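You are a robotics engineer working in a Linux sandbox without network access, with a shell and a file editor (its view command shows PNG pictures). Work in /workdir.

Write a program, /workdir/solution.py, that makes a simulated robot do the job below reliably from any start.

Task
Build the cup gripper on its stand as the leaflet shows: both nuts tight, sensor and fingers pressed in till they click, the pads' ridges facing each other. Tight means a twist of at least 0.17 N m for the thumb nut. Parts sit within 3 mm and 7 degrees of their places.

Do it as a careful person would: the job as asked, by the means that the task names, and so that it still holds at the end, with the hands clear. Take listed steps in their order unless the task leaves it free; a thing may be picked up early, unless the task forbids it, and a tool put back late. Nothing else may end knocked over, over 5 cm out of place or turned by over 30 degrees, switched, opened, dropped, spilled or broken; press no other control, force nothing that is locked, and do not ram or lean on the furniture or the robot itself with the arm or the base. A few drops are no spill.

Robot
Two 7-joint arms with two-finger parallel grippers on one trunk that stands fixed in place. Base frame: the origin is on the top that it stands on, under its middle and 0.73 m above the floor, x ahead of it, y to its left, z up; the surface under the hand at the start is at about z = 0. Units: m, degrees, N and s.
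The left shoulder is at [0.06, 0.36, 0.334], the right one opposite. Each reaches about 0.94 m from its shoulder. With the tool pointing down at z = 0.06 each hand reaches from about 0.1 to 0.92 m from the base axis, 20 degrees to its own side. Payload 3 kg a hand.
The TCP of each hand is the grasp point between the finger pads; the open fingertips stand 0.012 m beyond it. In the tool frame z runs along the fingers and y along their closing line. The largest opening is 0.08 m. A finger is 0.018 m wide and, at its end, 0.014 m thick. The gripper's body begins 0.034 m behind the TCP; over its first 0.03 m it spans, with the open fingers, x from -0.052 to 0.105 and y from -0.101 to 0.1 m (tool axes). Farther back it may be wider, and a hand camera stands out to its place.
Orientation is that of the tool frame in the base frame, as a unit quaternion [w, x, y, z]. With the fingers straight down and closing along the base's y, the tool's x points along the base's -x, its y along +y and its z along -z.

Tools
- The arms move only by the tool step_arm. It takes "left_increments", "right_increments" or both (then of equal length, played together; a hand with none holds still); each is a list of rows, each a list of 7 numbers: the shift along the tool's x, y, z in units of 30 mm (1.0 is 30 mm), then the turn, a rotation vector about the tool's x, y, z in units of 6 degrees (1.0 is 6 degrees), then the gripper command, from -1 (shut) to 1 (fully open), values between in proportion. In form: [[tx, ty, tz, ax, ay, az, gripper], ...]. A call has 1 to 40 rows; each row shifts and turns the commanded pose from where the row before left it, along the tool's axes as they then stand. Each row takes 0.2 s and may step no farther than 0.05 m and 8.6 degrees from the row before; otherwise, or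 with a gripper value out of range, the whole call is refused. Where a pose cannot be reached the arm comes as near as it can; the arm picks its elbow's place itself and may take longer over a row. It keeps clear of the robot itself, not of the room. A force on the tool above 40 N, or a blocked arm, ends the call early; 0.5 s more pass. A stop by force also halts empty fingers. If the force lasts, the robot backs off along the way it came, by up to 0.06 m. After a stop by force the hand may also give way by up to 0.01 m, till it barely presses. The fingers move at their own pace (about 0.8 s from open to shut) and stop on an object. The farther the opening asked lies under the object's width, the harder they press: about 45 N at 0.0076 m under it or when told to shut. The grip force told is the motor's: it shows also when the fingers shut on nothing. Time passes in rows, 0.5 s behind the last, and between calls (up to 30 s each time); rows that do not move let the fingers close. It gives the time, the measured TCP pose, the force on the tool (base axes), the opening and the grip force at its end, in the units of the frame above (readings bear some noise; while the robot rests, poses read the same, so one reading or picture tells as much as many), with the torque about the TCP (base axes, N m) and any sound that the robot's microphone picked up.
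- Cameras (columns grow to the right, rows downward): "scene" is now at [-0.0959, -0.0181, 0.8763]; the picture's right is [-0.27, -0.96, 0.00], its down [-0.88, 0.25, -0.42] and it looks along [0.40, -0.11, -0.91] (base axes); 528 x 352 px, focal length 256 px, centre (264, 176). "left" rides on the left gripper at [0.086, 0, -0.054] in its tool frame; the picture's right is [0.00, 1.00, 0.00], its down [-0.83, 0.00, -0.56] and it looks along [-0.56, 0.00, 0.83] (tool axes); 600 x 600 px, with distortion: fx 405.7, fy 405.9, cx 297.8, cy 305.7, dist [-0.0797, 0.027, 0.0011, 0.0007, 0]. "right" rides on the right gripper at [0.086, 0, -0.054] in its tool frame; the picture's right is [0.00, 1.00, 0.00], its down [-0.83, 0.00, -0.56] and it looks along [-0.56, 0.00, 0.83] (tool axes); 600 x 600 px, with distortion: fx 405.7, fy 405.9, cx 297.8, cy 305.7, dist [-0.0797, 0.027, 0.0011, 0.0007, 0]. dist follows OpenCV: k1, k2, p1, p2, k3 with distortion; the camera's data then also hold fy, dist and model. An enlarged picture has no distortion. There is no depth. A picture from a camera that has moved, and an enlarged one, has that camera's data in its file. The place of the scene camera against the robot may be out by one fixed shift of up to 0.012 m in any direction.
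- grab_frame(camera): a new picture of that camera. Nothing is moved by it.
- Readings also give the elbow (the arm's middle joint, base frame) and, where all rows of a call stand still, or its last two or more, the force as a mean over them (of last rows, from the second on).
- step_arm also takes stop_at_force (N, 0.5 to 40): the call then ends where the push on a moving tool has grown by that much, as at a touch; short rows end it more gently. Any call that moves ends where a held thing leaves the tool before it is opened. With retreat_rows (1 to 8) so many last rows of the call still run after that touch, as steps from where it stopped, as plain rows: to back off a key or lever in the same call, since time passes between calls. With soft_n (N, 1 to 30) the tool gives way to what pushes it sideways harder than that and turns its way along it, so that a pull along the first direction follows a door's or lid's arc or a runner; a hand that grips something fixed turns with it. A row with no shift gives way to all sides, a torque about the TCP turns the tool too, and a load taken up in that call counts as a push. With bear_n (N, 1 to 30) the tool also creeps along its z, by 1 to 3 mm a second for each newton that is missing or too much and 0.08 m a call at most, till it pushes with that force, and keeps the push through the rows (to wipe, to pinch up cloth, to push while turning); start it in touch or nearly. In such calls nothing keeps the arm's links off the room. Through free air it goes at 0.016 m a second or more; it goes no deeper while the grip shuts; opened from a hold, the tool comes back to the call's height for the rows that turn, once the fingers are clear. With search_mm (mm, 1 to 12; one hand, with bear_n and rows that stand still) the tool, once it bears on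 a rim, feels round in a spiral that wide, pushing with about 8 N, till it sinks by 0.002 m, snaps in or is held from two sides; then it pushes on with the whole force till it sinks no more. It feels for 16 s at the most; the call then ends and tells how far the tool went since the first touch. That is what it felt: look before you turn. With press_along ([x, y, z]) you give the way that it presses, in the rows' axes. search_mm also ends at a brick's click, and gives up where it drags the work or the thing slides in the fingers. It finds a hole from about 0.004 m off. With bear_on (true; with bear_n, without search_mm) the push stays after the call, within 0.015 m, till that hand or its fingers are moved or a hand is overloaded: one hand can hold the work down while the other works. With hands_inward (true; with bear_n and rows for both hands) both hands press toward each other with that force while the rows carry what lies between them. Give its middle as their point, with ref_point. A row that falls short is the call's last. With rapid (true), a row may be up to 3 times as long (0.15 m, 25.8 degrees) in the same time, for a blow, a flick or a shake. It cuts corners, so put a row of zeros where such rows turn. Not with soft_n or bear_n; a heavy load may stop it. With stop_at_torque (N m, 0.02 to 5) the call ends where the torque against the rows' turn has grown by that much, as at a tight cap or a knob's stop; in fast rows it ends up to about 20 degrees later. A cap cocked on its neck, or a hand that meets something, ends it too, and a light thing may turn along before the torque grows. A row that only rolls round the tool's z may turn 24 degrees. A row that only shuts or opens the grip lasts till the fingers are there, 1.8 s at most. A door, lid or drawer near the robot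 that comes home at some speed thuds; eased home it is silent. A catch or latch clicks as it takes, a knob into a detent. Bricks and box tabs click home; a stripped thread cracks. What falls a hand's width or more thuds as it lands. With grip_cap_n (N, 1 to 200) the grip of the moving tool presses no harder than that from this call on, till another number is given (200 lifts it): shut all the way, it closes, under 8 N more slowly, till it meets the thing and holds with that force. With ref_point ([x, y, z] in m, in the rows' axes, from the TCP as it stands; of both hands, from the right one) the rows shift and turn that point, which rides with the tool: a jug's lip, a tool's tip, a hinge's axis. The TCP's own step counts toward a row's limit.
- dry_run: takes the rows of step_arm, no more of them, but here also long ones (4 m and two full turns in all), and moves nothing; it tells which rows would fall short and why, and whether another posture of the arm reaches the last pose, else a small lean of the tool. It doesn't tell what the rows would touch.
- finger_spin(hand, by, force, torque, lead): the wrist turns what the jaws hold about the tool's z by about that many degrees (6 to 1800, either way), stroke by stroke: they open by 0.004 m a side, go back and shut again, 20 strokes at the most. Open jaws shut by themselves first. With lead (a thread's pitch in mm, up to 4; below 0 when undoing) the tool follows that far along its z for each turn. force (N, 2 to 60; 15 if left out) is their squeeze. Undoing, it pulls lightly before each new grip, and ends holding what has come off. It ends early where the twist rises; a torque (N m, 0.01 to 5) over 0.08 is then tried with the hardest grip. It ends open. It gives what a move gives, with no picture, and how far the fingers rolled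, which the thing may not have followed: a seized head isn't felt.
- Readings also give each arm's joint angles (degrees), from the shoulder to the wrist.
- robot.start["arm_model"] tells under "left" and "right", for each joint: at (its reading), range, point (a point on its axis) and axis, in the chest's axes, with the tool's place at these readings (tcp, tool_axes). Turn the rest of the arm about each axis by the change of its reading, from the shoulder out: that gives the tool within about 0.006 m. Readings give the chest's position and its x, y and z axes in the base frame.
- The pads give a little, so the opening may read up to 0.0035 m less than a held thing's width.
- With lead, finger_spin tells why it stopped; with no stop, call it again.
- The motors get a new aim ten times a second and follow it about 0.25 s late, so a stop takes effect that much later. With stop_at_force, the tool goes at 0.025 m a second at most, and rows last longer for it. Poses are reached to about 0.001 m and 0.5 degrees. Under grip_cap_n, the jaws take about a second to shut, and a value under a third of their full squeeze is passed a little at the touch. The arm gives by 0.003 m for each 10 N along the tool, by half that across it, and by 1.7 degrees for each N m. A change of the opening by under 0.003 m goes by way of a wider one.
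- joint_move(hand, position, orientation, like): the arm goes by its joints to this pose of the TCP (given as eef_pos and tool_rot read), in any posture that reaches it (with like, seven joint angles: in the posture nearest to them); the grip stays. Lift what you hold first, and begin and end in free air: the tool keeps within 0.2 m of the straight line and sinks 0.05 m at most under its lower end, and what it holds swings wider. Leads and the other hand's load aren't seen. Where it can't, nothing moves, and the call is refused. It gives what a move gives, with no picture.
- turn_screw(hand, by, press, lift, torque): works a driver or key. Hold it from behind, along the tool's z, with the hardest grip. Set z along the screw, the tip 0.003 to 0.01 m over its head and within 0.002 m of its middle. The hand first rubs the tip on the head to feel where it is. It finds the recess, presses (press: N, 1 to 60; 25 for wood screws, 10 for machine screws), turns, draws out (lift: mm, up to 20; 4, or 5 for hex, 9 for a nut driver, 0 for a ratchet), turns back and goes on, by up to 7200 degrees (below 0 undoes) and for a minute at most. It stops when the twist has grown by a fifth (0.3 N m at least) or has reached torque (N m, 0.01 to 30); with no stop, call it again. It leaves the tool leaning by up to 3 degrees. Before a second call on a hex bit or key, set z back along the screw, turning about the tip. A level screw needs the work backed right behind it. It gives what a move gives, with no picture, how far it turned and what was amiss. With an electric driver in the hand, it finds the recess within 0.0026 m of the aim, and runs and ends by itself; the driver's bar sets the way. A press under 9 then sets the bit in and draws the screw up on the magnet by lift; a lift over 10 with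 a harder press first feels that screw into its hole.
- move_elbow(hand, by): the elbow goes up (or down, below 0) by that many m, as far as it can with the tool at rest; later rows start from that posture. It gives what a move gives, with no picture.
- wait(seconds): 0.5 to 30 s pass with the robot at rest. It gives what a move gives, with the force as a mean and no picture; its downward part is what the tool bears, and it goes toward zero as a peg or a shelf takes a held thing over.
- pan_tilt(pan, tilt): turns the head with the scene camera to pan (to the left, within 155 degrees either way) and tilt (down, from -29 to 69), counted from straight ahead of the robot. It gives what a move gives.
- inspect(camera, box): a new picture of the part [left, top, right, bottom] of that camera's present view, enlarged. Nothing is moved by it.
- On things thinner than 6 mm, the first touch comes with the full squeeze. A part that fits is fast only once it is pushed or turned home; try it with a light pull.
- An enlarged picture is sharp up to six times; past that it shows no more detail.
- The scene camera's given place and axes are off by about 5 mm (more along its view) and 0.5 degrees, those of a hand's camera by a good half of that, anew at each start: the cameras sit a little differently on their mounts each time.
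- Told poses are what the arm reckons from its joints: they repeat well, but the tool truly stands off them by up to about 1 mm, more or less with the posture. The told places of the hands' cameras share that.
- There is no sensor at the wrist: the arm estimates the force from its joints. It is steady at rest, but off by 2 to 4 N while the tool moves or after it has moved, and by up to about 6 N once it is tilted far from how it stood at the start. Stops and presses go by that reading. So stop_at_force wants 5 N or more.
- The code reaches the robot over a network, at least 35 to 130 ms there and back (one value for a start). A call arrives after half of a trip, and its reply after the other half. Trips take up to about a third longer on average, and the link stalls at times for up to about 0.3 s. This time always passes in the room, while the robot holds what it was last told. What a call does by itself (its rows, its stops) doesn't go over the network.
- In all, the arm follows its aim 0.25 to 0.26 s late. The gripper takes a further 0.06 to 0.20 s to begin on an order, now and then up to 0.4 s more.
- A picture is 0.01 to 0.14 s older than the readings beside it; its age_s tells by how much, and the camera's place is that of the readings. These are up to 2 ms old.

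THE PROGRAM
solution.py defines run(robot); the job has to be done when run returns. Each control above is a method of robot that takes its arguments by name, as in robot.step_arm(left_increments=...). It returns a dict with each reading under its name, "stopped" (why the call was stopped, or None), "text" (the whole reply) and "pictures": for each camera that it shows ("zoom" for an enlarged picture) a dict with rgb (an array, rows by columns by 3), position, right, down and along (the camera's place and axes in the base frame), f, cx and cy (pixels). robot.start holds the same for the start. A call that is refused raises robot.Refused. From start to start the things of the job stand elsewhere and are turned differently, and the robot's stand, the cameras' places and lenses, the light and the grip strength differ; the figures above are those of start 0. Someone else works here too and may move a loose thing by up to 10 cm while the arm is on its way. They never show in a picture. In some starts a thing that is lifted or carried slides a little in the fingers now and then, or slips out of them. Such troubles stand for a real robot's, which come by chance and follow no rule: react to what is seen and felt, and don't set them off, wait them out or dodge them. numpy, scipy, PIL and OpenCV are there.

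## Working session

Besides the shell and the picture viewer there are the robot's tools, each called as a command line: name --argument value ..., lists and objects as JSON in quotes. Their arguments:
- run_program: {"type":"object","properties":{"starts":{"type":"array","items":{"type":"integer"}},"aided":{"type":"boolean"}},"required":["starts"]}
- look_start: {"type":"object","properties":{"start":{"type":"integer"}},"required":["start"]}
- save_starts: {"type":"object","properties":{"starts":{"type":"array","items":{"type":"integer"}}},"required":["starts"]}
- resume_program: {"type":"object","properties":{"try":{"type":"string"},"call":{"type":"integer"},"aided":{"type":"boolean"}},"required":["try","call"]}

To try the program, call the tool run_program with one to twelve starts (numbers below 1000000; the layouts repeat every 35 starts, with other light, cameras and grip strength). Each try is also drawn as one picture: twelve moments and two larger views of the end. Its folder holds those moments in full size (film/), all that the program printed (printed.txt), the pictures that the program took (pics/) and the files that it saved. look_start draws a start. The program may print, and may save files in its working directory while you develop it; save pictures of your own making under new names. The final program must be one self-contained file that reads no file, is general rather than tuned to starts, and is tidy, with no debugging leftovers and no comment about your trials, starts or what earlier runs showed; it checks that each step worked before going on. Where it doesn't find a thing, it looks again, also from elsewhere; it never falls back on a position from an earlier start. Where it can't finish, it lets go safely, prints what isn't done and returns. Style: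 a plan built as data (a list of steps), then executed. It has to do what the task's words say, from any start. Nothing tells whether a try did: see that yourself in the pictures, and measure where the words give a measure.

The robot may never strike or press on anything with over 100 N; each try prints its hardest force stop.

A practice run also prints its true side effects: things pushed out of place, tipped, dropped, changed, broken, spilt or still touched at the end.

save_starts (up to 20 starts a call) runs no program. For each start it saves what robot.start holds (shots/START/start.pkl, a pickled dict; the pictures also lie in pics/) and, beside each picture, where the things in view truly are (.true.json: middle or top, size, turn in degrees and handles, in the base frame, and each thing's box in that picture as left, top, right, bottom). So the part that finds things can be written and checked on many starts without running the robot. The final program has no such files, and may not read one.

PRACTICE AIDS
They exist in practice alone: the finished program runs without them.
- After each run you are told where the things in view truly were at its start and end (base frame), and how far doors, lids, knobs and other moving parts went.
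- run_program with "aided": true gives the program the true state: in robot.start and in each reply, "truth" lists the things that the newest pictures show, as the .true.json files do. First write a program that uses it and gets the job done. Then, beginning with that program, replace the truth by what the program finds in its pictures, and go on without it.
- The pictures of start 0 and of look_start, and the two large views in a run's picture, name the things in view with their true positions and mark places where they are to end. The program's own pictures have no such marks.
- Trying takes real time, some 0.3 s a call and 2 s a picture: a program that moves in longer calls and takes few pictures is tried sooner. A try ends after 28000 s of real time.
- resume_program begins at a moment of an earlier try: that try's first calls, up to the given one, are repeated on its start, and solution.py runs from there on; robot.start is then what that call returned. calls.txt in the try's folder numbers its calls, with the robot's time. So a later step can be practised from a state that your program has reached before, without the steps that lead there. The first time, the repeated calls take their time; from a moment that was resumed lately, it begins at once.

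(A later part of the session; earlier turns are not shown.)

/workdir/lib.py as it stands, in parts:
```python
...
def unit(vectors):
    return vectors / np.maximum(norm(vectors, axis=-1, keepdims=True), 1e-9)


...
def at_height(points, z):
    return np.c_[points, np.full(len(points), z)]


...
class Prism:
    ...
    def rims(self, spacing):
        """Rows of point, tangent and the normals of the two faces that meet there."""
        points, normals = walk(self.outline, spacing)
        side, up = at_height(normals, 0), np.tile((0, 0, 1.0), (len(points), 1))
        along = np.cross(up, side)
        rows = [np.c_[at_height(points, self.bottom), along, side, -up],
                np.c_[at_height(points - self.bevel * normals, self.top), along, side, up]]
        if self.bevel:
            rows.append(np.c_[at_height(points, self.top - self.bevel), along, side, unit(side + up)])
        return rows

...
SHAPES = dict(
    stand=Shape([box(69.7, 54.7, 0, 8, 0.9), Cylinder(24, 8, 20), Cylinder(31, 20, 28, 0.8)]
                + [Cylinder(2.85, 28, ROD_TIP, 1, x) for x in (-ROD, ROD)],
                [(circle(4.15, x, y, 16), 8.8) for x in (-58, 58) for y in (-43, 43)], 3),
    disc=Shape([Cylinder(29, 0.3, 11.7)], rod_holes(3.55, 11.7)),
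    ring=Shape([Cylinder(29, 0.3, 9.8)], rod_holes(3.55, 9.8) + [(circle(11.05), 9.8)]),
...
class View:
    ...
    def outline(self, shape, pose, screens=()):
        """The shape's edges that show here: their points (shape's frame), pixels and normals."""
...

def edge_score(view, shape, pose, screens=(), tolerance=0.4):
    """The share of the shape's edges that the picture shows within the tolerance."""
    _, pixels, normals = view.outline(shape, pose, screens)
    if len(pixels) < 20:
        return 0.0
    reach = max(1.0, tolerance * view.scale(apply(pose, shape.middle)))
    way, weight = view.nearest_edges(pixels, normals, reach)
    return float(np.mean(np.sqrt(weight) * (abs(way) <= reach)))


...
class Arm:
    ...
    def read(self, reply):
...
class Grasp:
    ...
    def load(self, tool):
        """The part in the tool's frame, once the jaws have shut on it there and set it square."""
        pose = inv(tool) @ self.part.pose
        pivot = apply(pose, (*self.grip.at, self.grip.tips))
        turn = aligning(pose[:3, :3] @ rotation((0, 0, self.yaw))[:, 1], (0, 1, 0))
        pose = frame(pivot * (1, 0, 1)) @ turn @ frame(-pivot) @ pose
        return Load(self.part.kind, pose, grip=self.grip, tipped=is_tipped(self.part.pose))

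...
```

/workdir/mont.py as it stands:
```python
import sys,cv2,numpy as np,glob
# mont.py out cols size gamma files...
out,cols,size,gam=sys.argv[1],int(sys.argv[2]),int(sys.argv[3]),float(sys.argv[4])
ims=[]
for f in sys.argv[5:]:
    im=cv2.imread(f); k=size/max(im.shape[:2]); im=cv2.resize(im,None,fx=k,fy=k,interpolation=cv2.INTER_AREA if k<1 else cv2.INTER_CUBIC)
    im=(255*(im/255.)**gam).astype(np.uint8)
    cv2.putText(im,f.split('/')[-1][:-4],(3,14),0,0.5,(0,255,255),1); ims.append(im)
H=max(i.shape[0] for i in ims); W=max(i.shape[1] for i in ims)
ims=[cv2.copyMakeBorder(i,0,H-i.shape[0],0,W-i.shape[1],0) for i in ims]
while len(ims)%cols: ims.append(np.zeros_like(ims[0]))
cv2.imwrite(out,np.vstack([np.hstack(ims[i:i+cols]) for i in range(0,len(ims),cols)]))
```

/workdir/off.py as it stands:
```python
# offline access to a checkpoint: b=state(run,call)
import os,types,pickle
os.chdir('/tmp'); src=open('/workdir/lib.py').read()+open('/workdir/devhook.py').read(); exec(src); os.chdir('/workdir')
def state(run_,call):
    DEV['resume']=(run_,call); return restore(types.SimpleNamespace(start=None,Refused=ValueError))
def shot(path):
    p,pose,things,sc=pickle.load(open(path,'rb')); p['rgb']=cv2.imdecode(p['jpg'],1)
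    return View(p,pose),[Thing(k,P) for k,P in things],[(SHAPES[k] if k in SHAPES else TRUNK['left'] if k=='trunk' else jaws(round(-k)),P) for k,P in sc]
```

run_program --starts '[52]' --aided true

```text
start 52: the program ran to its end; ended at 77 s after 41 calls; force stops 0; side effects: none; picture: runs/030_start52/film.png
truly, at the start (base frame, m): adapter disc middle [0.237, 0.307, 0.006], turned -167.0 degrees; light ring middle [0.266, 0.199, 0.005], turned -95.0 degrees; motor block middle [0.304, 0.016, 0.024], turned 140.0 degrees; rail housing middle [0.39, 0.327, 0.009], turned -147.0 degrees; cover plate middle [0.512, -0.053, 0.005], turned -112.0 degrees; toothed slide middle [0.132, 0.015, 0.011], turned -97.0 degrees; end stop middle [0.423, -0.112, 0.011], turned -4.0 degrees; cup pad middle [0.255, -0.315, 0.017], turned 160.0 degrees; toothed slide middle [0.131, -0.193, 0.011], turned -70.0 degrees; cup pad middle [0.55, -0.507, 0.017], turned 149.0 degrees; thumb nut middle [0.329, -0.245, 0.008], turned -155.0 degrees; gripper finger middle [0.483, -0.322, 0.048], turned -118.0 degrees; thumb nut middle [0.314, -0.388, 0.008], turned 14.0 degrees; gripper finger middle [0.424, -0.431, 0.048], turned -118.0 degrees; cup sensor middle [0.524, -0.059, 0.026], turned -91.0 degrees; leaflet middle [0.676, -0.098, 0.133], turned -89.0 degrees
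truly, at the end (base frame, m): adapter disc middle [0.237, 0.307, 0.006], turned -167.0 degrees; light ring middle [0.266, 0.199, 0.005], turned -95.0 degrees; motor block middle [0.304, 0.016, 0.024], turned 140.0 degrees; rail housing middle [0.39, 0.327, 0.009], turned -147.0 degrees; cover plate middle [0.512, -0.053, 0.005], turned -112.0 degrees; toothed slide middle [0.132, 0.015, 0.011], turned -97.0 degrees; end stop middle [0.423, -0.112, 0.011], turned -4.0 degrees; cup pad middle [0.255, -0.315, 0.017], turned 160.0 degrees; toothed slide middle [0.131, -0.193, 0.011], turned -70.0 degrees; cup pad middle [0.55, -0.507, 0.017], turned 149.0 degrees; thumb nut middle [0.329, -0.245, 0.008], turned -155.0 degrees; gripper finger middle [0.483, -0.322, 0.048], turned -118.0 degrees; thumb nut middle [0.314, -0.388, 0.008], turned 14.0 degrees; gripper finger middle [0.424, -0.431, 0.048], turned -118.0 degrees; cup sensor middle [0.524, -0.059, 0.026], turned -91.0 degrees
w 46.3 [271 723 380 yaw 60 tilt 0] [-46 -24 -11 136  -5  68   4] elbow [  8. 328. 655.] upright (array([-59, -24,   0, 136,   0,  67,   0]), array([ 32., 313., 656.])) miss [-0.15 -0.9  -0.46 -0.26 -0.02 -0.  ]
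go 52.3 [359 -149 260 yaw 60 tilt 0] [  2 -31  33 156  21  52 -41] elbow [ -48. -319.  640.] upright (array([ 35, -26,   0, 157,   0,  49, -25]), array([   4., -399.,  653.])) miss [-0.09  0.33 -0.24  0.21 -0.14 -0.26]
    None []
  elbow 53.3 [359 -149 260 yaw 60 tilt 0] [  7 -29  28 156  17  51 -38] elbow [ -39. -334.  644.] upright (array([ 35, -26,   0, 157,   0,  49, -25]), array([   4., -399.,  653.])) miss [ 0.12  0.09 -0.14  0.02 -0.26 -0.  ]
go 55.9 [139 -220 159 yaw 19 tilt 45] [ 11 -25  36 170  27  78   0] elbow [ -22. -326.  648.] upright (array([ 32, -21,  11, 171,  20,  74,   8]), array([  16., -367.,  657.])) miss [ 0.12 -0.09  0.29  0.03  0.02  0.07]
    None []
  elbow 57.0 [140 -220 159 yaw 20 tilt 45] [ 18 -23  27 170  25  76   3] elbow [  -7. -342.  653.] upright (array([ 34, -21,   9, 171,  19,  74,   8]), array([  20., -371.,  658.])) miss [-0.1  -0.13 -0.07  0.08  0.01 -0.03]
go 61.1 [299 200 199 yaw 60 tilt 0] [ 35  23  33 112 -16  49  17] elbow [ 186. -215.  598.] upright (array([ 66,  19,   0, 112,   0,  47,   6]), array([ 132., -192.,  604.])) miss [-0.12  0.28  0.42  0.04  0.16 -0.1 ]
    None []
  elbow 62.3 [299 200 199 yaw 60 tilt 0] [ 50  20  17 113  -8  47  12] elbow [ 158. -204.  604.] upright (array([ 66,  19,   0, 113,   0,  47,   6]), array([ 132., -193.,  605.])) miss [ 0.02  0.31 -0.08 -0.04 -0.16 -0.  ]
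lift 63.0 [299 200 219 yaw 60 tilt 0] [ 50  18  17 112  -7  50  11] elbow [ 153. -210.  609.] upright (array([ 66,  17,   0, 112,   0,  49,   6]), array([ 128., -200.,  610.])) miss [ 0.03  0.11  0.07  0.11 -0.2  -0.  ]
True
jump 64.2 [300 200 219 yaw 60 tilt 0] [ 63  17   4 112  -1  49   7] elbow [ 134. -202.  610.] upright (array([ 66,  17,   0, 112,   0,  49,   6]), array([ 128., -200.,  610.])) miss [-0.12 -0.15 -0.03  0.11 -0.2  -0.  ]
go 75.8 [271 -724 380 yaw -60 tilt 0] [ -7 -34 -44 135 -24  73  21] elbow [ -79. -399.  627.] upright (array([-59, -23,   0, 136,   0,  68,   0]), array([  34., -314.,  656.])) miss [-0.63  0.53 -0.18  0.02  0.26  0.  ]
    None []
  elbow 77.2 [271 -723 380 yaw -60 tilt 0] [-33 -26 -23 136 -10  68   9] elbow [ -18. -347.  651.] upright (array([-59, -24,   0, 136,   0,  67,   0]), array([  33., -314.,  656.])) miss [-0.35  1.04 -0.08 -0.04  0.16  0.1 ]
every row is in reach
```

```bash
cd /workdir && head -24 runs/030_start52/printed.txt | cut -c1-260
```

```text
go 17.5 [359 -149 259 yaw -59 tilt 0] [  9  18  53 113 -18  56  12] elbow [196. 270. 617.] upright (array([ 59,  11,   0, 114,   0,  53,   0]), array([133., 235., 627.])) miss [ 0.46 -0.43  0.24 -0.2   0.11 -0.25]
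    None []
  elbow 18.5 [359 -149 259 yaw -59 tilt 0] [ 16  16  46 114 -14  55   9] elbow [182. 263. 621.] upright (array([ 59,  11,   0, 114,   0,  53,   0]), array([133., 235., 627.])) miss [ 0.55  0.2   0.24 -0.1   0.06 -0.25]
    None []
  elbow 20.0 [359 -149 259 yaw -59 tilt 0] [ 47  11  12 114  -3  54   2] elbow [144. 242. 627.] upright (array([ 59,  11,   0, 114,   0,  53,   0]), array([133., 236., 627.])) miss [ 0.53 -0.16  0.04 -0.16 -0.04 -0.25]
go 23.7 [181 -207 141 yaw -159 tilt -20] [ 38  26  36 122  10  35 -95] elbow [185. 198. 589.] upright (array([  71,   21,    2,  120,   31,   40, -110]), array([116., 176., 598.])) miss [-0.03  0.29 -0.67  0.04  0.13  0.25]
    None []
  elbow 24.8 [182 -207 140 yaw -159 tilt -20] [  49   23   25  121   18   36 -101] elbow [159. 190. 594.] upright (array([  71,   21,    2,  120,   31,   40, -109]), array([116., 176., 598.])) miss [ 0.43  0.08 -0.31  0.    0.14  0.02]
    None []
  elbow 25.6 [182 -207 140 yaw -159 tilt -20] [  49   23   25  121   18   36 -101] elbow [159. 190. 594.] upright (array([  71,   21,    2,  120,   31,   40, -109]), array([116., 176., 598.])) miss [ 0.43  0.08 -0.31  0.    0.14  0.02]
go 29.9 [226 -21 160 yaw -38 tilt 0] [ 57  -4   8 153   1  30  26] elbow [ 81. 303. 655.] upright (array([ 66,  -3,   0, 153,   0,  30,  27]), array([ 84., 304., 655.])) miss [-0.36  0.13 -0.    0.11 -0.04 -0.1 ]
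    None []
  elbow 30.8 [226 -21 159 yaw -39 tilt 0] [ 57  -4   8 153   1  30  26] elbow [ 81. 303. 655.] upright (array([ 66,  -3,   0, 153,   0,  30,  27]), array([ 84., 304., 655.])) miss [-0.28  0.07  0.1   0.11 -0.04  0.05]
go 32.8 [360 -150 260 yaw -60 tilt 0] [ 57  11   2 114   0  54   0] elbow [136. 236. 626.] upright (array([ 59,  11,   0, 113,   0,  54,   0]), array([134., 234., 626.])) miss [-0.25  0.2  -0.36  0.07  0.36  0.16]
    None []
  elbow 33.7 [360 -150 260 yaw -60 tilt 0] [ 57  11   2 114   0  54   0] elbow [136. 236. 627.] upright (array([ 59,  11,   0, 114,   0,  54,   0]), array([134., 235., 626.])) miss [ 0.03 -0.1  -0.16  0.17  0.3   0.1 ]
go 44.6 [271 723 380 yaw 60 tilt 0] [-10 -33 -42 135 -23  72  20] elbow [-73. 392. 630.] upright (array([-59, -24,   0, 136,   0,  67,   0]), array([ 32., 313., 656.])) miss [-0.05 -0.73 -0.06 -0.26 -0.02 -0.  ]
    None []
  elbow 46.3 [271 723 380 yaw 60 tilt 0] [-46 -24 -11 136  -5  68   4] elbow [  8. 328. 655.] upright (array([-59, -24,   0, 136,   0,  67,   0]), array([ 32., 313., 656.])) miss [-0.15 -0.9  -0.46 -0.26 -0.02 -0.  ]
go 52.3 [359 -149 260 yaw 60 tilt 0] [  2 -31  33 156  21  52 -41] elbow [ -48. -319.  640.] upright (array([ 35, -26,   0, 157,   0,  49, -25]), array([   4., -399.,  653.])) miss [-0.09  0.33 -0.24  0.21 -0.14 -0.26]
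    None []
  elbow 53.3 [359 -149 260 yaw 60 tilt 0] [  7 -29  28 156  17  51 -38] elbow [ -39. -334.  644.] upright (array([ 35, -26,   0, 157,   0,  49, -25]), array([   4., -399.,  653.])) miss [ 0.12  0.09 -0.14  0.02 -0.26 -0.  ]
go 55.9 [139 -220 159 yaw 19 tilt 45] [ 11 -25  36 170  27  78   0] elbow [ -22. -326.  648.] upright (array([ 32, -21,  11, 171,  20,  74,   8]), array([  16., -367.,  657.])) miss [ 0.12 -0.09  0.29  0.03  0.02  0.07]
    None []
```

```bash
cd /workdir && grep -v '  #' runs/029_start68/log.txt | grep -v ' dry ' | awk '($1>=370 && $1<=580)' | cut -c1-200 | head -70; awk '$1>=370 && $1<=1500' runs/029_start68/truth.txt | grep -E 'slide|stop|rail' | head -40
```

```text
 370    miss [ 0.37  0.2  -0.  ]
 372   entered [ 0.37  0.2  60.3 ] [-2.4 -2.2  0.3]
 375   lowered [0.17 0.8  3.6 ] [-0.7 -1.1 -0.3]
 376 == checkpoint lowered call 258
 381   seat [ 0.4  -0.42  0.29 -0.11 -0.05  0.27] 0.94 stand [ 0.07 -0.05  0.2  -0.04 -0.02  0.01]
 381 == checkpoint rail call 263
 381 grasp right rail(346,325,109|0.57) [346 325 15 yaw 109 tilt 0] 0 66.0 54
 392   close 0.75 [-0.11  0.01  0.05  0.   -0.    0.  ] 0.6
 395   took shut [ 0.72 -0.17  0.04 -0.    0.   -0.07] w 51.8 bias [ 0.04 -0.06  0.17 -0.07 -0.1  -0.03] 0.64
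 397   fitting [ 0.  0. 80.  0.] 0.0 0
 400   load [-0.05 -0.04  0.03 -0.04  0.08  0.02] 0.61
 404   load [ 0.01 -0.    0.06 -0.17 -0.17  0.07] 0.63
 404   aim stand [360.46 150.19   0.01  90.08] base [-0.17  0.15  0.22]
 405    miss [-0.1   0.36  0.29]
 407   entered [-0.4   0.36 30.39] [ 0.3 -0.2  0.2]
 409   lowered [-0.3   0.06  0.39] [-0.7 -0.9  0.9]
 410 == checkpoint lowered call 291
 415   seat [-0.34  0.1  -0.66  0.04 -0.11  0.52] 0.61 stand [-0.33 -0.07  0.05  0.   -0.02 -0.05]
 415 == checkpoint pinion call 296
 415 grasp left pinion(519,482,20|0.67) [519 482 17 yaw 95 tilt 0] 0 30.0 80
 436   close 1.2 [ 0.15  0.12 -0.19  0.   -0.   -0.59] 0.7
 439   took shut [ 0.64 -0.06 -0.    0.01 -0.    6.16] w 15.2 bias [-0.01 -0.05  0.05 -0.04 -0.02  0.16] 0.72
 441   fitting [ 0.  0. 88. 96.] 6.0 21
 449   load [-0.08 -0.03 -0.03  0.05  0.23 -0.21] 0.73
 453   load [-0.02  0.03  0.   -0.02  0.1  -0.13] 0.69
 453   aim stand [360.29 149.93  -0.13  89.97] base [-0.31  0.2   0.  ]
 454    miss [ 0.17  0.32 -0.3 ]
 455   entered [-0.03 -0.08  8.3 ] [-6.6  1.3  7.8]
 455   lowered [-0.03 -0.08  8.3 ] [-6.6  1.3  7.8]
 461    EXTRA step_arm {'the left tool went since the first touch': [-0.0007, 0.0011, -0.0029]}
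 461    bore 10 [-0.63  0.82 -0.7 ] [-2.6 -0.3  2. ] 
 461   searched [-0.63  0.82  5.6 ] [-2.6 -0.3  2. ]
 462 == checkpoint lowered call 327
 466   seat [-0.21 -0.15 -0.3   0.01 -0.02 -0.  ] 0.55 stand [-0.01  0.03 -0.16 -0.02  0.01 -0.16]
 466 == checkpoint slide call 332
 466 grasp left slide(288,-269,163|0.49) [288 -269 24 yaw -16 tilt 0] 0 52.0 56
 478   close 0.74 [-0.05  0.06 -0.04 -0.    0.   -0.01] 0.77
 480   took shut [-0.21 -0.19 -0.01 -0.    0.    0.04] w 38.1 bias [-0.1  -0.03  0.07 -0.05  0.57 -0.08] 0.67
 483   fitting [-50.   0.  88.   0.] 0.0 3
 487   load [ 0.09 -0.06 -0.12  0.02 -0.22  0.07] 0.71
 491   load [ 0.23  0.   -0.09 -0.01 -0.71  0.19] 0.7
 491   aim stand [360.19 150.31  -0.14  89.88] base [-0.   -0.03 -0.18]
 492    miss [-0.34 -0.06  0.8 ]
 493   entered [0.36 0.14 6.4 ] [-3.5 -2.  -1.2]
 494   lowered [-0.04  0.24  0.3 ] [-3.1  0.1 -0.2]
 496 == checkpoint lowered call 360
 500   seat [ 0.1  -0.31  0.74 -0.01  0.22  0.6 ] 0.74 stand [-0.05 -0.01 -0.05 -0.06 -0.   -0.01]
 500 == checkpoint slide call 365
 500 grasp left slide(557,-73,-38|0.63) [557 -73 24 yaw -38 tilt 0] 0 52.0 59
 511   close 0.72 [ 0.16 -0.04 -0.26  0.   -0.    0.02] 0.68
 513   took shut [-0.51 -0.04 -0.01  0.    0.   -0.22] w 38.1 bias [ 0.02  0.01 -0.09  0.03 -0.02 -0.02] 0.61
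 516   fitting [ 50.   0.  88. 180.] 0.0 13
 520   load [ 0.03 -0.02  0.15 -0.01 -0.08 -0.05] 0.63
 524   load [ 0.02  0.02 -0.02 -0.05 -0.27  0.01] 0.6
 524   aim stand [360.12 149.59  -0.05  89.77] base [ 0.1   0.03 -0.28]
 525    miss [ 0.   -0.16  0.11]
 526   entered [-0.2  -0.06  6.11] [-1.5 -2.1 -1.3]
 528   lowered [ 0.2  -0.26  0.51] [-1.6  0.5 -0.9]
 529 == checkpoint lowered call 393
 533   seat [ 0.47 -0.03  1.34 -0.04  0.    0.03] 0.61 stand [ 0.09  0.25 -0.37  0.03  0.01  0.02]
 533 == checkpoint stop call 398
 533 grasp left stop(459,438,130|0.80) [461 436 24 yaw -49 tilt 0] 0 34.0 63
 544   close 0.84 [ 0.07 -0.05 -0.01  0.   -0.   -0.08] 0.72
 546   took shut [ 0.08  0.09 -0.   -0.   -0.    0.15] w 19.5 bias [-0.04  0.02 -0.03 -0.   -0.    0.01] 0.88
 548   fitting [-72.   0.  88.   0.] 0.0 0
 552   load [ 0.01  0.01 -0.01 -0.04  0.16  0.02] 0.84
 556   load [ 0.06 -0.02  0.   -0.02  0.6  -0.01] 0.93
 556   aim stand [360.13 150.26   0.03  89.88] base [ 0.04 -0.02 -0.22]
 557    miss [ 0.23  0.63 -0.34]
 559   entered [-0.47  0.93  6.06] [-2.  -0.3 -0.5]
 396 rail housing [347. 325.  15.] 110.0 0
 397 rail housing [346. 325.  85.] 110.0 0
 399 rail housing [276. 149. 154.] 90.0 0
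 400 rail housing [276. 149. 155.] 90.0 0
 402 rail housing [361. 150. 141.] 90.0 0
 403 rail housing [361. 150. 130.] 90.0 0
 404 rail housing [361. 150. 131.] 90.0 0
 407 rail housing [360. 150. 120.] 91.0 0
 409 rail housing [360. 149.  90.] 91.0 0
 410 rail housing [360. 150.  90.] 91.0 0
 481 toothed slide [ 255. -260.   17.] -16.0 0
 483 toothed slide [ 256. -261.   87.] -16.0 0
 486 toothed slide [414. 134. 139.] -90.0 0
 487 toothed slide [415. 134. 139.] -90.0 0
 488 toothed slide [360. 133. 126.] -90.0 0
 489 toothed slide [360. 134. 117.] -90.0 0
 492 toothed slide [359. 134. 113.] -89.0 1
 493 toothed slide [360. 134. 105.] -89.0 1
 494 toothed slide [360. 134.  99.] -89.0 1
 514 toothed slide [583. -95.  17.] 141.0 0
 516 toothed slide [583. -95.  87.] 141.0 0
 519 toothed slide [415. 165. 139.] 90.0 0
 521 toothed slide [360. 164. 126.] 90.0 0
 523 toothed slide [360. 164. 116.] 90.0 0
 525 toothed slide [360. 164. 112.] 90.0 0
 526 toothed slide [360. 164. 105.] 90.0 0
 528 toothed slide [360. 164.  99.] 90.0 0
 547 end stop [460. 437.  18.] 129.0 0
 548 end stop [460. 437.  87.] 129.0 0
 551 end stop [415.  76. 140.] 90.0 0
 554 end stop [361.  77. 126.] 90.0 0
 555 end stop [361.  77. 116.] 90.0 0
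 557 end stop [361.  77. 111.] 90.0 1
 559 end stop [360.  77. 104.] 90.0 1
 561 toothed slide [360. 133.  99.] -89.0 0
 561 end stop [360.  77. 100.] 90.0 1
 563 toothed slide [360. 162.  99.] 91.0 0
 583 end stop [468. 247.  18.] -56.0 0
 585 end stop [468. 247.  88.] -56.0 0
 590 end stop [530. -90.  87.] -56.0 1
```

```bash
cd /workdir && for s in 52 55 57 68; do echo == $s; grep -E 'slide|finger|pad|stop|rail|stand|pinion' runs/029_start$s/truth.txt | awk '{print}' | python3 -c "
import sys,re
last={}
for l in sys.stdin:
    m=re.match(r' *(\d+) (.*) \[(.*)\] (.*)',l); p=[float(v) for v in m[3].split()]
    if (98<=p[2]<=100 and 'slide' in m[2]) or ('finger' in m[2] and 130<p[2]<134) or ('pad' in m[2] and 152<p[2]<157) or ('stop' in m[2] and 98<p[2]<101) or ('rail' in m[2] and 89<p[2]<91): print(l.strip())
"; done;  grep -v '  #' runs/029_start68/log.txt | grep -v ' dry ' | awk '($1>=1100)' | cut -c1-200 | head -90
```

```text
== 52
458 rail housing [ 360. -151.   90.] -90.0 0
558 toothed slide [ 360. -134.  100.] 90.0 1
796 toothed slide [ 360. -164.   99.] -90.0 0
832 end stop [360. -79. 100.] -92.0 1
869 end stop [ 361. -220.   99.] 90.0 0
1460 gripper finger [ 360. -101.  132.] -89.0 0
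1493 toothed slide [ 360. -166.   99.] -90.0 0
1495 gripper finger [ 360. -200.  132.] -90.0 0
1530 cup pad [ 359. -106.  155.] 90.0 1
1530 gripper finger [ 360. -103.  132.] -90.0 0
1589 cup pad [ 361. -196.  155.] -89.0 0
== 55
520 toothed slide [361. -34.  99.] 90.0 1
569 toothed slide [361. -65.  99.] -89.0 1
605 end stop [ 362. -123.   99.] -91.0 0
638 end stop [360.  22.  99.] -89.0 1
1160 gripper finger [361.   0. 132.] 90.0 0
1195 gripper finger [362. -99. 132.] -89.0 0
1251 cup pad [361. -97. 155.] -89.0 0
1340 cup pad [361.  -2. 155.] 90.0 1
1344 cup pad [361.  -3. 155.] 90.0 1
== 57
516 toothed slide [360.  35.  99.] -90.0 0
568 toothed slide [361.  65.  99.] 90.0 0
605 end stop [360. -23.  99.] -90.0 1
726 end stop [361. 122.  99.] 90.0 1
1652 gripper finger [361.  98. 133.] -92.0 0
2123 toothed slide [360.  60.  99.] 90.0 1
2291 toothed slide [360.  34.  99.] -90.0 0
2293 gripper finger [360.   0. 132.] 90.0 0
2327 cup pad [361.   3. 155.] -90.0 0
2499 cup pad [362.  95. 155.] 91.0 1
== 68
409 rail housing [360. 149.  90.] 91.0 0
410 rail housing [360. 150.  90.] 91.0 0
494 toothed slide [360. 134.  99.] -89.0 1
528 toothed slide [360. 164.  99.] 90.0 0
561 toothed slide [360. 133.  99.] -89.0 0
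561 end stop [360.  77. 100.] 90.0 1
563 toothed slide [360. 162.  99.] 91.0 0
629 end stop [360. 222.  99.] -90.0 1
632 end stop [360. 221.  99.] -90.0 0
1102 gripper finger [361. 100. 133.] -89.0 0
1143 gripper finger [361. 197. 132.] -90.0 0
1177 cup pad [361. 105. 155.] -89.0 1
1275 cup pad [361. 194. 155.] 90.0 1
1100   entered [ 0.19  0.01 10.27] [-2.1 -1.   0. ]
1102   lowered [0.19 0.01 1.07] [-1.4  0.6  2.1]
1103 == checkpoint lowered call 866
1105    EXTRA step_arm {'heard': 'snap'}
1105    bore 10 [ 0.32 -0.39 -0.64] [-4.1 -1.9  9.3] 
1111   seat [-0.02 -0.59 -0.06  0.2  -0.05  0.03] 0.87 stand [-0.1   0.22 -0.18  0.02 -0.04 -0.  ]
1111 == checkpoint finger call 872
1111 grasp left finger(402,-56,97|0.62) [402 -56 60 yaw -82 tilt 0] 0 36.0 53
1120   close 0.8 [-0.23 -0.03 -0.26 -0.    0.   -0.02] 0.83
1122   took shut [-0.07  0.05 -0.02 -0.    0.   -0.09] w 21.4 bias [-0.27 -0.04 -0.08 -0.05  0.15 -0.01] 0.72
1126   fitting [50.  0. 95. -0.] 0.0 13
1129   load [ 0.07 -0.01 -0.1  -0.01 -0.56 -0.  ] 0.79
1133   load [ 0.21 -0.02 -0.12 -0.04 -0.13 -0.01] 0.78
1133   aim stand [360.24 150.03  -0.3   89.86] base [ 0.05 -0.24  0.05]
1134    miss [ 0.33 -0.33  0.2 ]
1135   entered [ 0.33 -0.63 14.  ] [-3.7  1.3 10.7]
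1137    stop left stopped in row 5 (left hand): the force on the tool changed by as much as was asked; the commanded pose now li [ -0.58   0.21 -13.91  -0.09   0.03  -0.15]
1137   lowered [ 0.23 -0.73 14.2 ] [-1.6  1.   4.1]
1143    EXTRA step_arm {'the left tool went since the first touch': [-0.0002, -0.0027, -0.0136], 'heard': 'snap'}
1143    bore 10 [  0.1  -2.1 -13.7] [-1.9 -1.5  0.7] 
1143   searched [ 0.33 -2.83  0.5 ] [-1.9 -1.5  0.7]
1145 == checkpoint lowered call 901
1149   seat [ 0.92 -0.18 -0.59 -0.11  0.02  0.79] 0.5 stand [-0.41  0.42 -0.15  0.02  0.07  0.07]
1149 == checkpoint pad call 906
1149 grasp left pad(322,-42,145|0.74) [322 -42 23 yaw -34 tilt 0] 0 45.0 56
1160   close 0.8 [-0.04 -0.05  0.19 -0.    0.   -0.31] 0.81
1162   took shut [-1.36  0.23  0.03  0.   -0.   -0.52] w 30.7 bias [ 0.36  0.02  0.28 -0.04  0.09 -0.11] 0.84
1165   fitting [-50.   0. 137.   0.] 0.0 3
1168   load [ 0.17  0.01 -0.23 -0.12 -0.37  0.07] 0.82
1172   load [ 0.11 -0.01 -0.07 -0.05 -0.09  0.02] 0.77
1172   aim stand [360.2  150.26  -0.17  89.93] base [0.03 0.03 0.19]
1173    miss [-0.08  0.4  -0.19]
1175   entered [ 0.42  0.5  25.11] [-2.6 -1.1  0.1]
1177   lowered [ 0.32 -0.1   1.31] [-1.7 -1.5  2.8]
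1178 == checkpoint lowered call 934
1180    bore 8 [ 0.39 -0.46  0.5 ] [-3.3  0.3  8. ] 
1185   seat [ 0.43 -0.98  0.05  0.22  0.14  0.58] 0.87 stand [-0.12  0.16 -0.05  0.01 -0.02 -0.05]
1185 == checkpoint pad call 940
1185 grasp left pad(536,-183,-76|0.61) [536 -183 23 yaw -76 tilt 0] 0 45.0 54
1196   close 0.83 [ 0.13 -0.   -0.15  0.   -0.   -0.06] 0.81
1199   took shut [ 0.91 -0.15 -0.02  0.    0.   -0.65] w 30.7 bias [ 0.41  0.08 -0.43  0.01  0.36  0.11] 0.85
1201   fitting [ 50.   0. 137. 180.] 0.0 13
1206   load [-0.54  0.02  0.04 -0.01  0.96  0.02] 0.88
1210   load [ 0.16 -0.06 -0.07 -0.01  0.22 -0.14] 0.91
1210   aim stand [360.13 149.97  -0.23  89.93] base [ 0.4   0.1  -0.03]
1211    miss [0.53 0.07 0.5 ]
1212   entered [ 0.63 -0.43 31.  ] [-2.7  2.6 11.1]
1213    stop left stopped in row 3 (left hand): the force on the tool changed by as much as was asked; the commanded pose now li [ -1.36   0.4  -30.78   0.    -0.17   0.09]
1213   lowered [ 0.43 -0.83 31.1 ] [-0.4 -0.8  2.8]
1230    EXTRA step_arm {'the left tool went since the first touch': [0.0011, -0.0014, 0.0]}
1230    bore 10 [ 1.4 -0.7 -0.3] [-0.7  3.5  6.6] 
1230   searched [ 1.83 -1.53 30.8 ] [-0.7  3.5  6.6]
1230 SETBACK not lowered
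1231   fitting [ 50.   0. 137. 180.] 0.0 14
1234   load [-0.27 -0.01  0.07 -0.06 -0.07 -0.09] 0.89
1237   load [ 0.15  0.04 -0.01  0.04  0.09  0.01] 0.93
1237   aim stand [359.89 149.79  -0.12  89.92] base [0.49 0.26 0.11]
1238    miss [-0.54 -0.65 -0.37]
1241    stop left stopped in row 5 (left hand): the force on the tool changed by as much as was asked; the commanded pose now li [-0.95  0.34 -5.81  0.03 -0.25 -0.67]
1241   lowered [ 0.36 -0.85 30.83] [-2.2  0.1  1.4]
1258    EXTRA step_arm {'the left tool went since the first touch': [-0.0005, 0.0025, 0.0]}
1258    bore 10 [-0.1  2.8 -0.1] [-4.8 -2.3  6.7] 
1258   searched [ 0.26  1.95 30.73] [-4.8 -2.3  6.7]
1258 SETBACK not lowered
1259   fitting [ 50.   0. 137. 180.] 0.0 14
1261   load [-0.3   0.02  0.07 -0.07 -0.07  0.06] 0.83
1265   load [ 0.34 -0.01 -0.1   0.11  0.06 -0.02] 0.92
1265   aim stand [359.99 149.88  -0.07  89.84] base [-0.33 -0.14 -0.12]
1266    miss [-0.1   0.05 -0.34]
1268    stop left stopped in row 5 (left hand): the force on the tool changed by as much as was asked; the commanded pose now li [-0.55  0.69 -5.85  0.11  0.18  0.99]
1268   lowered [ 0.7  -0.45 30.86] [-0.8  1.   2.9]
1275    EXTRA step_arm {'the left tool went since the first touch': [0.0, -0.0034, -0.0299]}
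1275    bore 10 [ -0.1  -3.1 -30. ] [-1.8  0.4  1.8] 
1275   searched [ 0.6  -3.55  0.86] [-1.8  0.4  1.8]
1276 == checkpoint lowered call 996
1278    bore 8 [ 0.2 -0.5  0. ] [-3.8  1.7  8.3] 
1283   seat [ 0.03  0.45  1.    0.05  0.34 -0.68] 0.58 stand [-0.03  0.14 -0.18  0.04 -0.    0.09]
1291 end 1004
```

```bash
cd /workdir && ls runs/029_start57/o22[6-9]*.jpg runs/029_start57/o23[0-6]*.jpg runs/029_start68/o16[4-9]*.jpg runs/029_start68/o17[0-1]*.jpg; python3 mont.py /tmp/m.png 4 450 1 runs/029_start57/o22[89]*.jpg runs/029_start57/o23[0-5]*.jpg runs/029_start68/o16[6-9]*.jpg; awk '$1>=1440 && $1<=1475' runs/029_start57/truth.txt; awk '$1>=1010 && $1<=1045' runs/029_start68/truth.txt;  grep -v '  #' runs/029_start68/log.txt | grep -v ' dry ' | awk '($1>=1005 && $1<=1050)' | cut -c1-200
```

```text
runs/029_start57/o226_round_.jpg
runs/029_start57/o227_first_finger.jpg
runs/029_start57/o228_second_finger.jpg
runs/029_start57/o229_held_finger.jpg
runs/029_start57/o230_load_finger.jpg
runs/029_start57/o231_load_finger.jpg
runs/029_start57/o232_round_.jpg
runs/029_start57/o233_load_finger.jpg
runs/029_start57/o234_round_.jpg
runs/029_start57/o235_load_finger.jpg
runs/029_start57/o236_round_.jpg
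runs/029_start68/o164_first_sensor.jpg
runs/029_start68/o165_second_sensor.jpg
runs/029_start68/o166_held_sensor.jpg
runs/029_start68/o167_load_sensor.jpg
runs/029_start68/o168_aside_.jpg
runs/029_start68/o169_load_sensor.jpg
runs/029_start68/o170_load_sensor.jpg
runs/029_start68/o171_round_.jpg
1443 gripper finger [355. -99.  48.] -71.0 0
1447 gripper finger [355. -99.  55.] -71.0 1
1448 gripper finger [354. -99. 126.] -71.0 1
1450 gripper finger [415.  96. 151.] -89.0 5
1452 gripper finger [415.  95. 151.] -89.0 6
1456 gripper finger [297. 244.  75.] -149.0 45
1459 gripper finger [294. 242.  73.] -150.0 39
1462 gripper finger [265. 225.  29.] -150.0 43
1463 gripper finger [255. 220.  24.] -150.0 55
1465 gripper finger [253. 219.  20.] -150.0 62
1466 gripper finger [256. 221.   7.] 30.0 94
1020 cup sensor [227.  91.  22.] -74.0 0
1021 cup sensor [227.  91.  92.] -74.0 0
1023 cup sensor [415. 150. 154.] -44.0 0
1034 cup sensor [510.  17.  95.] -73.0 10
1036 cup sensor [505.   8.  39.] -73.0 10
1037 cup sensor [504.   6.  27.] -73.0 10
1039 cup sensor [504.   6.  20.] -73.0 10
1040 cup sensor [502.   4.  16.] -75.0 0
1007 == checkpoint sensor call 766
1007 grasp left sensor(226,90,0|0.79) [226 90 25 yaw -120 tilt 0] 0 28.0 71
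1016   close 0.84 [ 0.01 -0.04 -0.06  0.    0.    0.  ] 0.82
1018   took shut [ 0.08  0.19  0.01  0.   -0.   -0.  ] w 13.0 bias [ 0.14  0.22  0.07  0.21 -0.17 -0.  ] 0.8
1021   fitting [  0.   0. 100. -60.] 0.0 9
1024   load [ 0.19  0.01 -0.04  0.01  0.5  -0.  ] 0.69
1028   load [-8.55 -0.08  6.81 -0.04  9.36  0.  ] 0.67
1030   load [ 0.06 -0.03 -0.02 -0.02 -0.03  0.02] 0.77
1030   put sensor(500,0,0|0.60) [ 0. -0.  1.  0.] [504 8 31 yaw -120 tilt -10]
1034   load [ 0.03 -0.05 -0.02  0.04 -0.17  0.02] 0.74
1043 == checkpoint sensor call 804
1043 grasp left sensor(500,0,0|0.60) [500 0 33 yaw -120 tilt 0] 0 28.0 53
```

View /tmp/m.png

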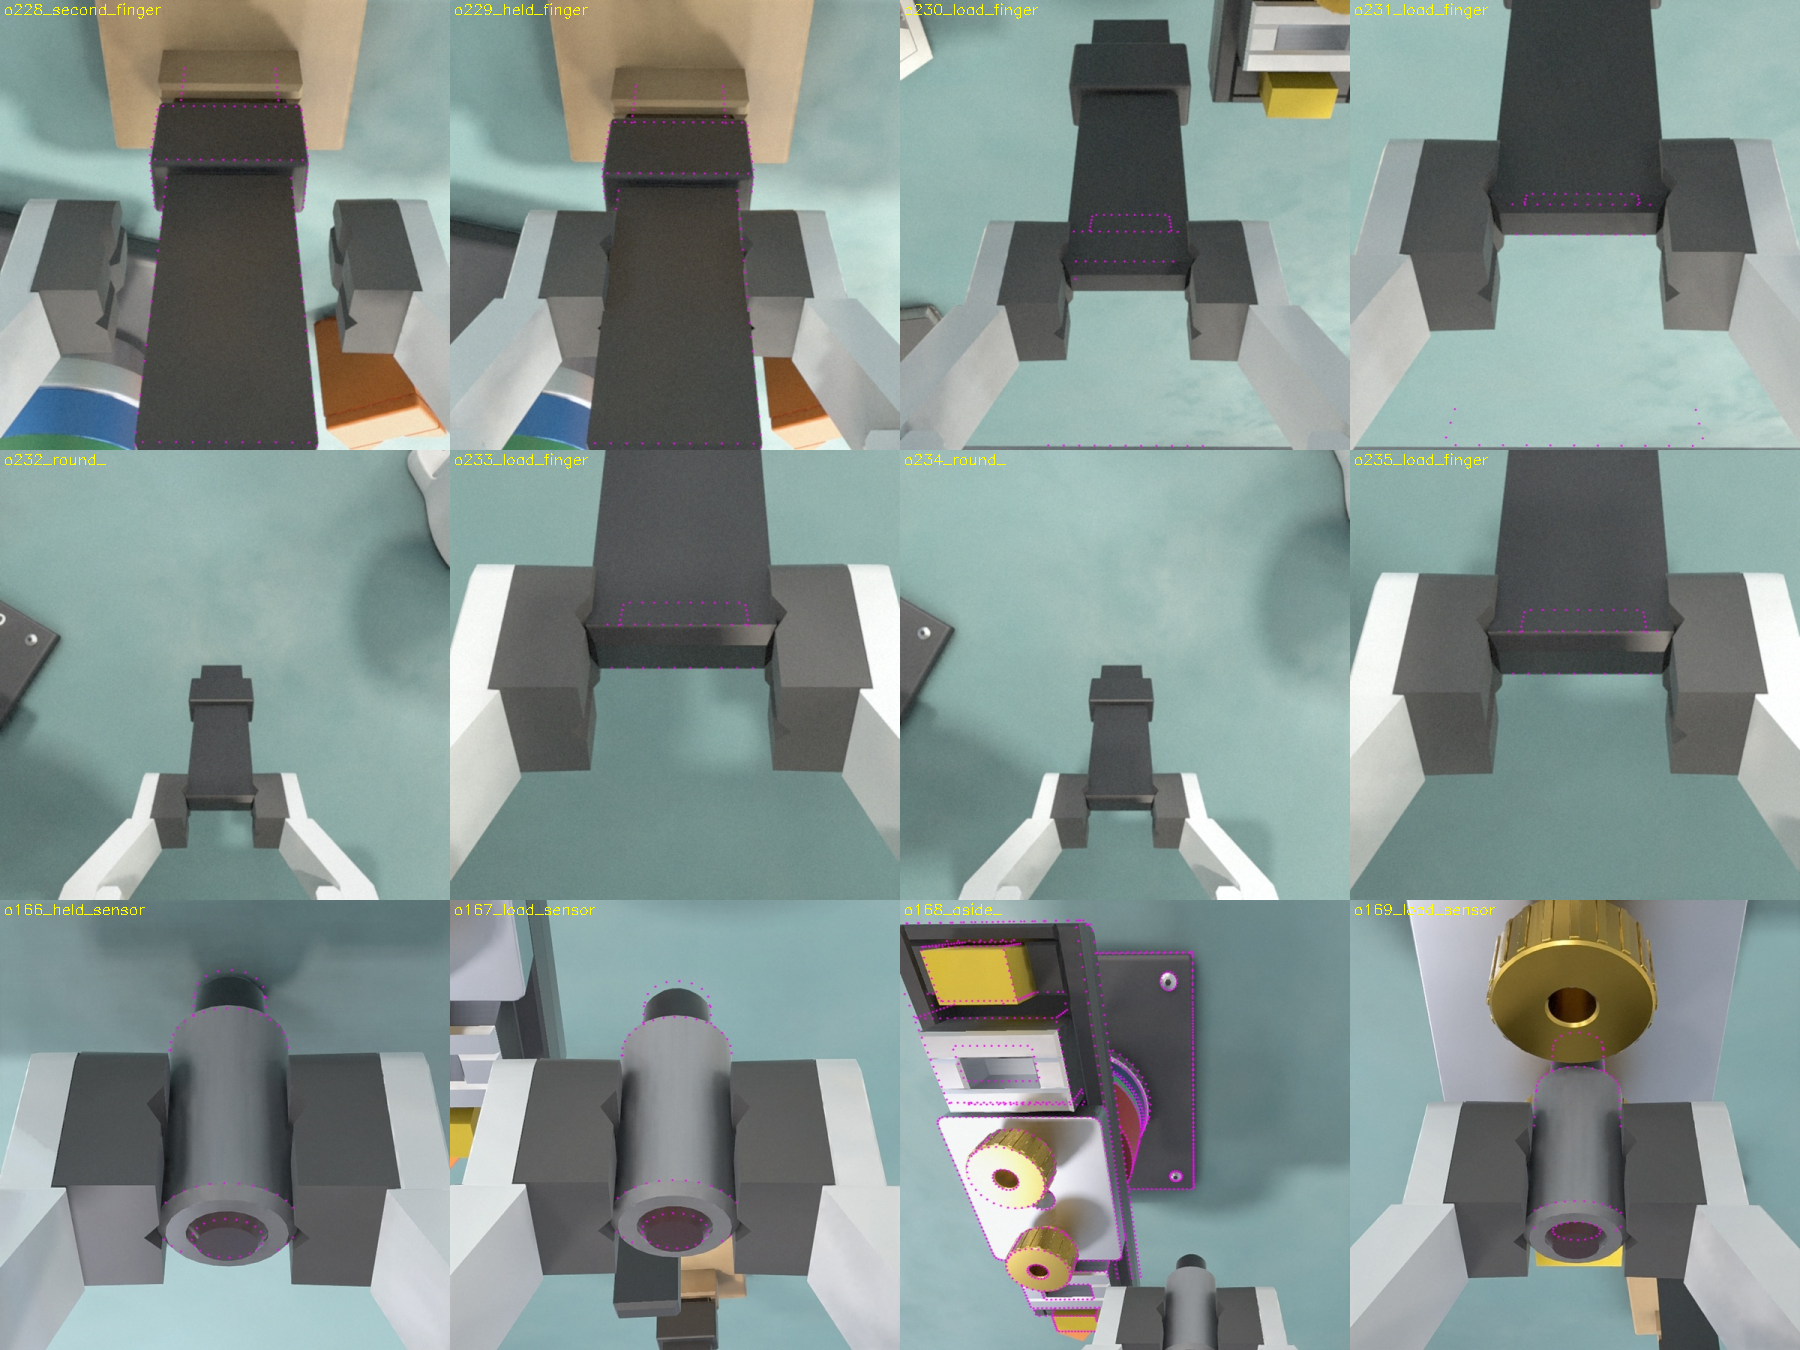

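```bash
cd /workdir && export OMP_NUM_THREADS=1 && cat > /tmp/a.py <<'E'
exec(open('/workdir/off.py').read())
for k in ['slide','sensor','finger','nut','stand','rail','pinion','cover','motor']:
    s=SHAPES[k]; print(k,dict(collections.Counter(np.round(s.fixed_edges[abs(s.fixed_edges[:,5])<.1,2],1).tolist())))
E
python3 /tmp/a.py; grep -n "1.3" src_v*/10_geometry.py | head; ls -d src_v*; ls runs/029_start52/o*seat*.jpg
```

```text
slide {0.0: 130, 21.2: 62, 10.0: 78, 22.0: 32}
sensor {0.0: 16, 8.5: 48, 30.0: 32, 31.5: 20}
finger {0.0: 28, 16.0: 70, 29.5: 42, 30.0: 30, 72.0: 8, 70.8: 30}
nut {0.0: 52, 5.0: 64, 15.6: 32, 16.0: 20}
stand {0.0: 164, 7.1: 164, 8.0: 48, 20.0: 96, 27.2: 48, 28.0: 32, 114.0: 32, 8.8: 64}
rail {0.0: 144, 8.0: 296, 18.2: 340, 18.6: 36}
pinion {0.0: 32, 9.6: 32, 0.4: 48, 9.5: 48, 9.2: 20, 10.0: 20}
cover {0.0: 120, 9.7: 120, 10.0: 60}
motor {0.3: 96, 29.8: 152, 47.0: 16}
src_v5/10_geometry.py:217:                     for way in (first + second, first - 1.3 * second, second - 1.3 * first))
src_v6/10_geometry.py:234:                     for way in (first + second, first - 1.3 * second, second - 1.3 * first))
src_v5
src_v6
runs/029_start52/o057_seat_disc.jpg
runs/029_start52/o066_seat_ring.jpg
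runs/029_start52/o075_seat_motor.jpg
runs/029_start52/o084_seat_rail.jpg
runs/029_start52/o093_seat_pinion.jpg
runs/029_start52/o109_seat_slide.jpg
runs/029_start52/o146_seat_slide.jpg
runs/029_start52/o156_seat_stop.jpg
runs/029_start52/o165_seat_stop.jpg
runs/029_start52/o188_seat_cover.jpg
runs/029_start52/o201_seat_nut.jpg
runs/029_start52/o222_seat_nut.jpg
runs/029_start52/o231_seat_sensor.jpg
runs/029_start52/o240_seat_finger.jpg
runs/029_start52/o249_seat_finger.jpg
runs/029_start52/o258_seat_pad.jpg
runs/029_start52/o267_seat_pad.jpg
```

```bash
cd /workdir && export OMP_NUM_THREADS=1 && cat > /tmp/a.py <<'E'
import sys,glob,re
src=open('/workdir/lib.py').read()
old={};exec(src,old)
new={};exec(src.replace("self.top), along, side, up)]","self.top), along, unit(side + up) if self.bevel else side, up)]").replace("np.c_[at_height(points - self.bevel * normals, self.top), along, side, up]","np.c_[at_height(points - self.bevel * normals, self.top), along, unit(side + up) if self.bevel else side, up]").replace("first - 1.3 * second, second - 1.3 * first","first - 1.3 * second, second - 1.3 * first"),new)
import numpy as np,pickle,cv2,collections
np.set_printoptions(precision=2,suppress=True,linewidth=200)
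for k in ['slide','sensor','finger','nut']:
    s=new['SHAPES'][k]; print(k,dict(collections.Counter(np.round(s.fixed_edges[abs(s.fixed_edges[:,5])<.1,2],1).tolist())))
def shot(path,G):
    p,pose,things,sc=pickle.load(open(path,'rb')); p['rgb']=cv2.imdecode(p['jpg'],1)
    return G['View'](p,pose),things,[(G['SHAPES'][k] if k in G['SHAPES'] else G['TRUNK']['left'] if k=='trunk' else G['jaws'](round(-k)),P) for k,P in sc]
for kind in ['slide','sensor','finger','nut','pinion','rail','cover','motor']:
  for tag in ['first','held','seat']:
    R=[]
    for f in sorted(glob.glob('/workdir/runs/029*/o*_%s_%s.pkl'%(tag,kind)))[:8]:
        r=[]
        for G in (old,new):
            v,th,sc=shot(f,G); P=th[0][1]; sh=G['SHAPES'][kind]
            Q=G['fit']([(v,sc)],sh,P,(1,1,.05,0,0,1))
            r+=[G['edge_score'](v,sh,Q,sc),len(v.outline(sh,Q,sc)[0]),*( (np.linalg.inv(v.pose)@Q)[:3,3]-(np.linalg.inv(v.pose)@P)[:3,3])[1:2]]
        R.append(r)
    print(kind,tag,np.mean(R,0))
E
python3 /tmp/a.py;  python3 mont.py /tmp/m.png 3 600 1 runs/029_start52/o109*.jpg runs/029_start52/o146*.jpg runs/029_start52/o14[1]*.jpg runs/029_start52/o240*.jpg runs/029_start52/o258*.jpg runs/029_start52/o267*.jpg
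```

```text
slide {0.0: 130, 22.0: 94, 21.2: 62, 10.0: 78}
sensor {0.0: 16, 8.5: 48, 31.0: 32, 30.0: 32, 31.5: 20}
finger {0.0: 28, 16.0: 70, 30.0: 72, 29.5: 42, 72.0: 30, 70.8: 30}
nut {0.0: 52, 5.0: 64, 16.0: 52, 15.6: 32}
slide first [  0.69 239.5   -0.01   0.69 301.5    0.11]
slide held [  0.7  199.75  -0.01   0.71 261.62   0.1 ]
slide seat [  0.64 214.62   0.04   0.58 276.75   0.16]
sensor first [  0.78  94.57  -0.04   0.77 126.57  -0.01]
sensor held [  0.78  72.29   0.01   0.81 102.43   0.05]
sensor seat [  0.77  75.25   0.02   0.7  107.25   0.05]
finger first [  0.86 144.12  -0.04   0.85 197.62   0.04]
finger held [  0.81  93.5    0.03   0.8  121.25   0.14]
finger seat [  0.75 141.12  -0.11   0.71 194.62  -0.13]
nut first [  0.81  82.88  -0.03   0.76 114.88  -0.02]
nut held [  0.89  80.75  -0.01   0.85 112.5   -0.02]
nut seat [  0.79  82.12   0.05   0.74 114.25   0.05]
pinion first [  0.81 258.     0.02   0.8  290.     0.01]
pinion held [  0.75 184.5    0.01   0.74 212.     0.01]
pinion seat [  0.64 223.75   0.     0.62 254.75  -0.02]
rail first [  0.65 394.6   -0.     0.53 713.8   -0.01]
rail held [  0.63 326.2    0.     0.52 570.8    0.02]
rail seat [  0.51 378.75  -0.03   0.47 718.25  -0.07]
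cover first [  0.98 211.     0.     0.95 331.     0.01]
cover held [  0.95 200.2   -0.01   0.95 316.    -0.02]
cover seat [  0.89 190.    -0.01   0.85 310.25  -0.03]
motor first [  0.97 237.75   0.     0.95 253.75   0.01]
motor held [  0.95 223.75   0.     0.94 239.75   0.01]
motor seat [  0.9  204.75   0.01   0.88 220.5    0.01]
```

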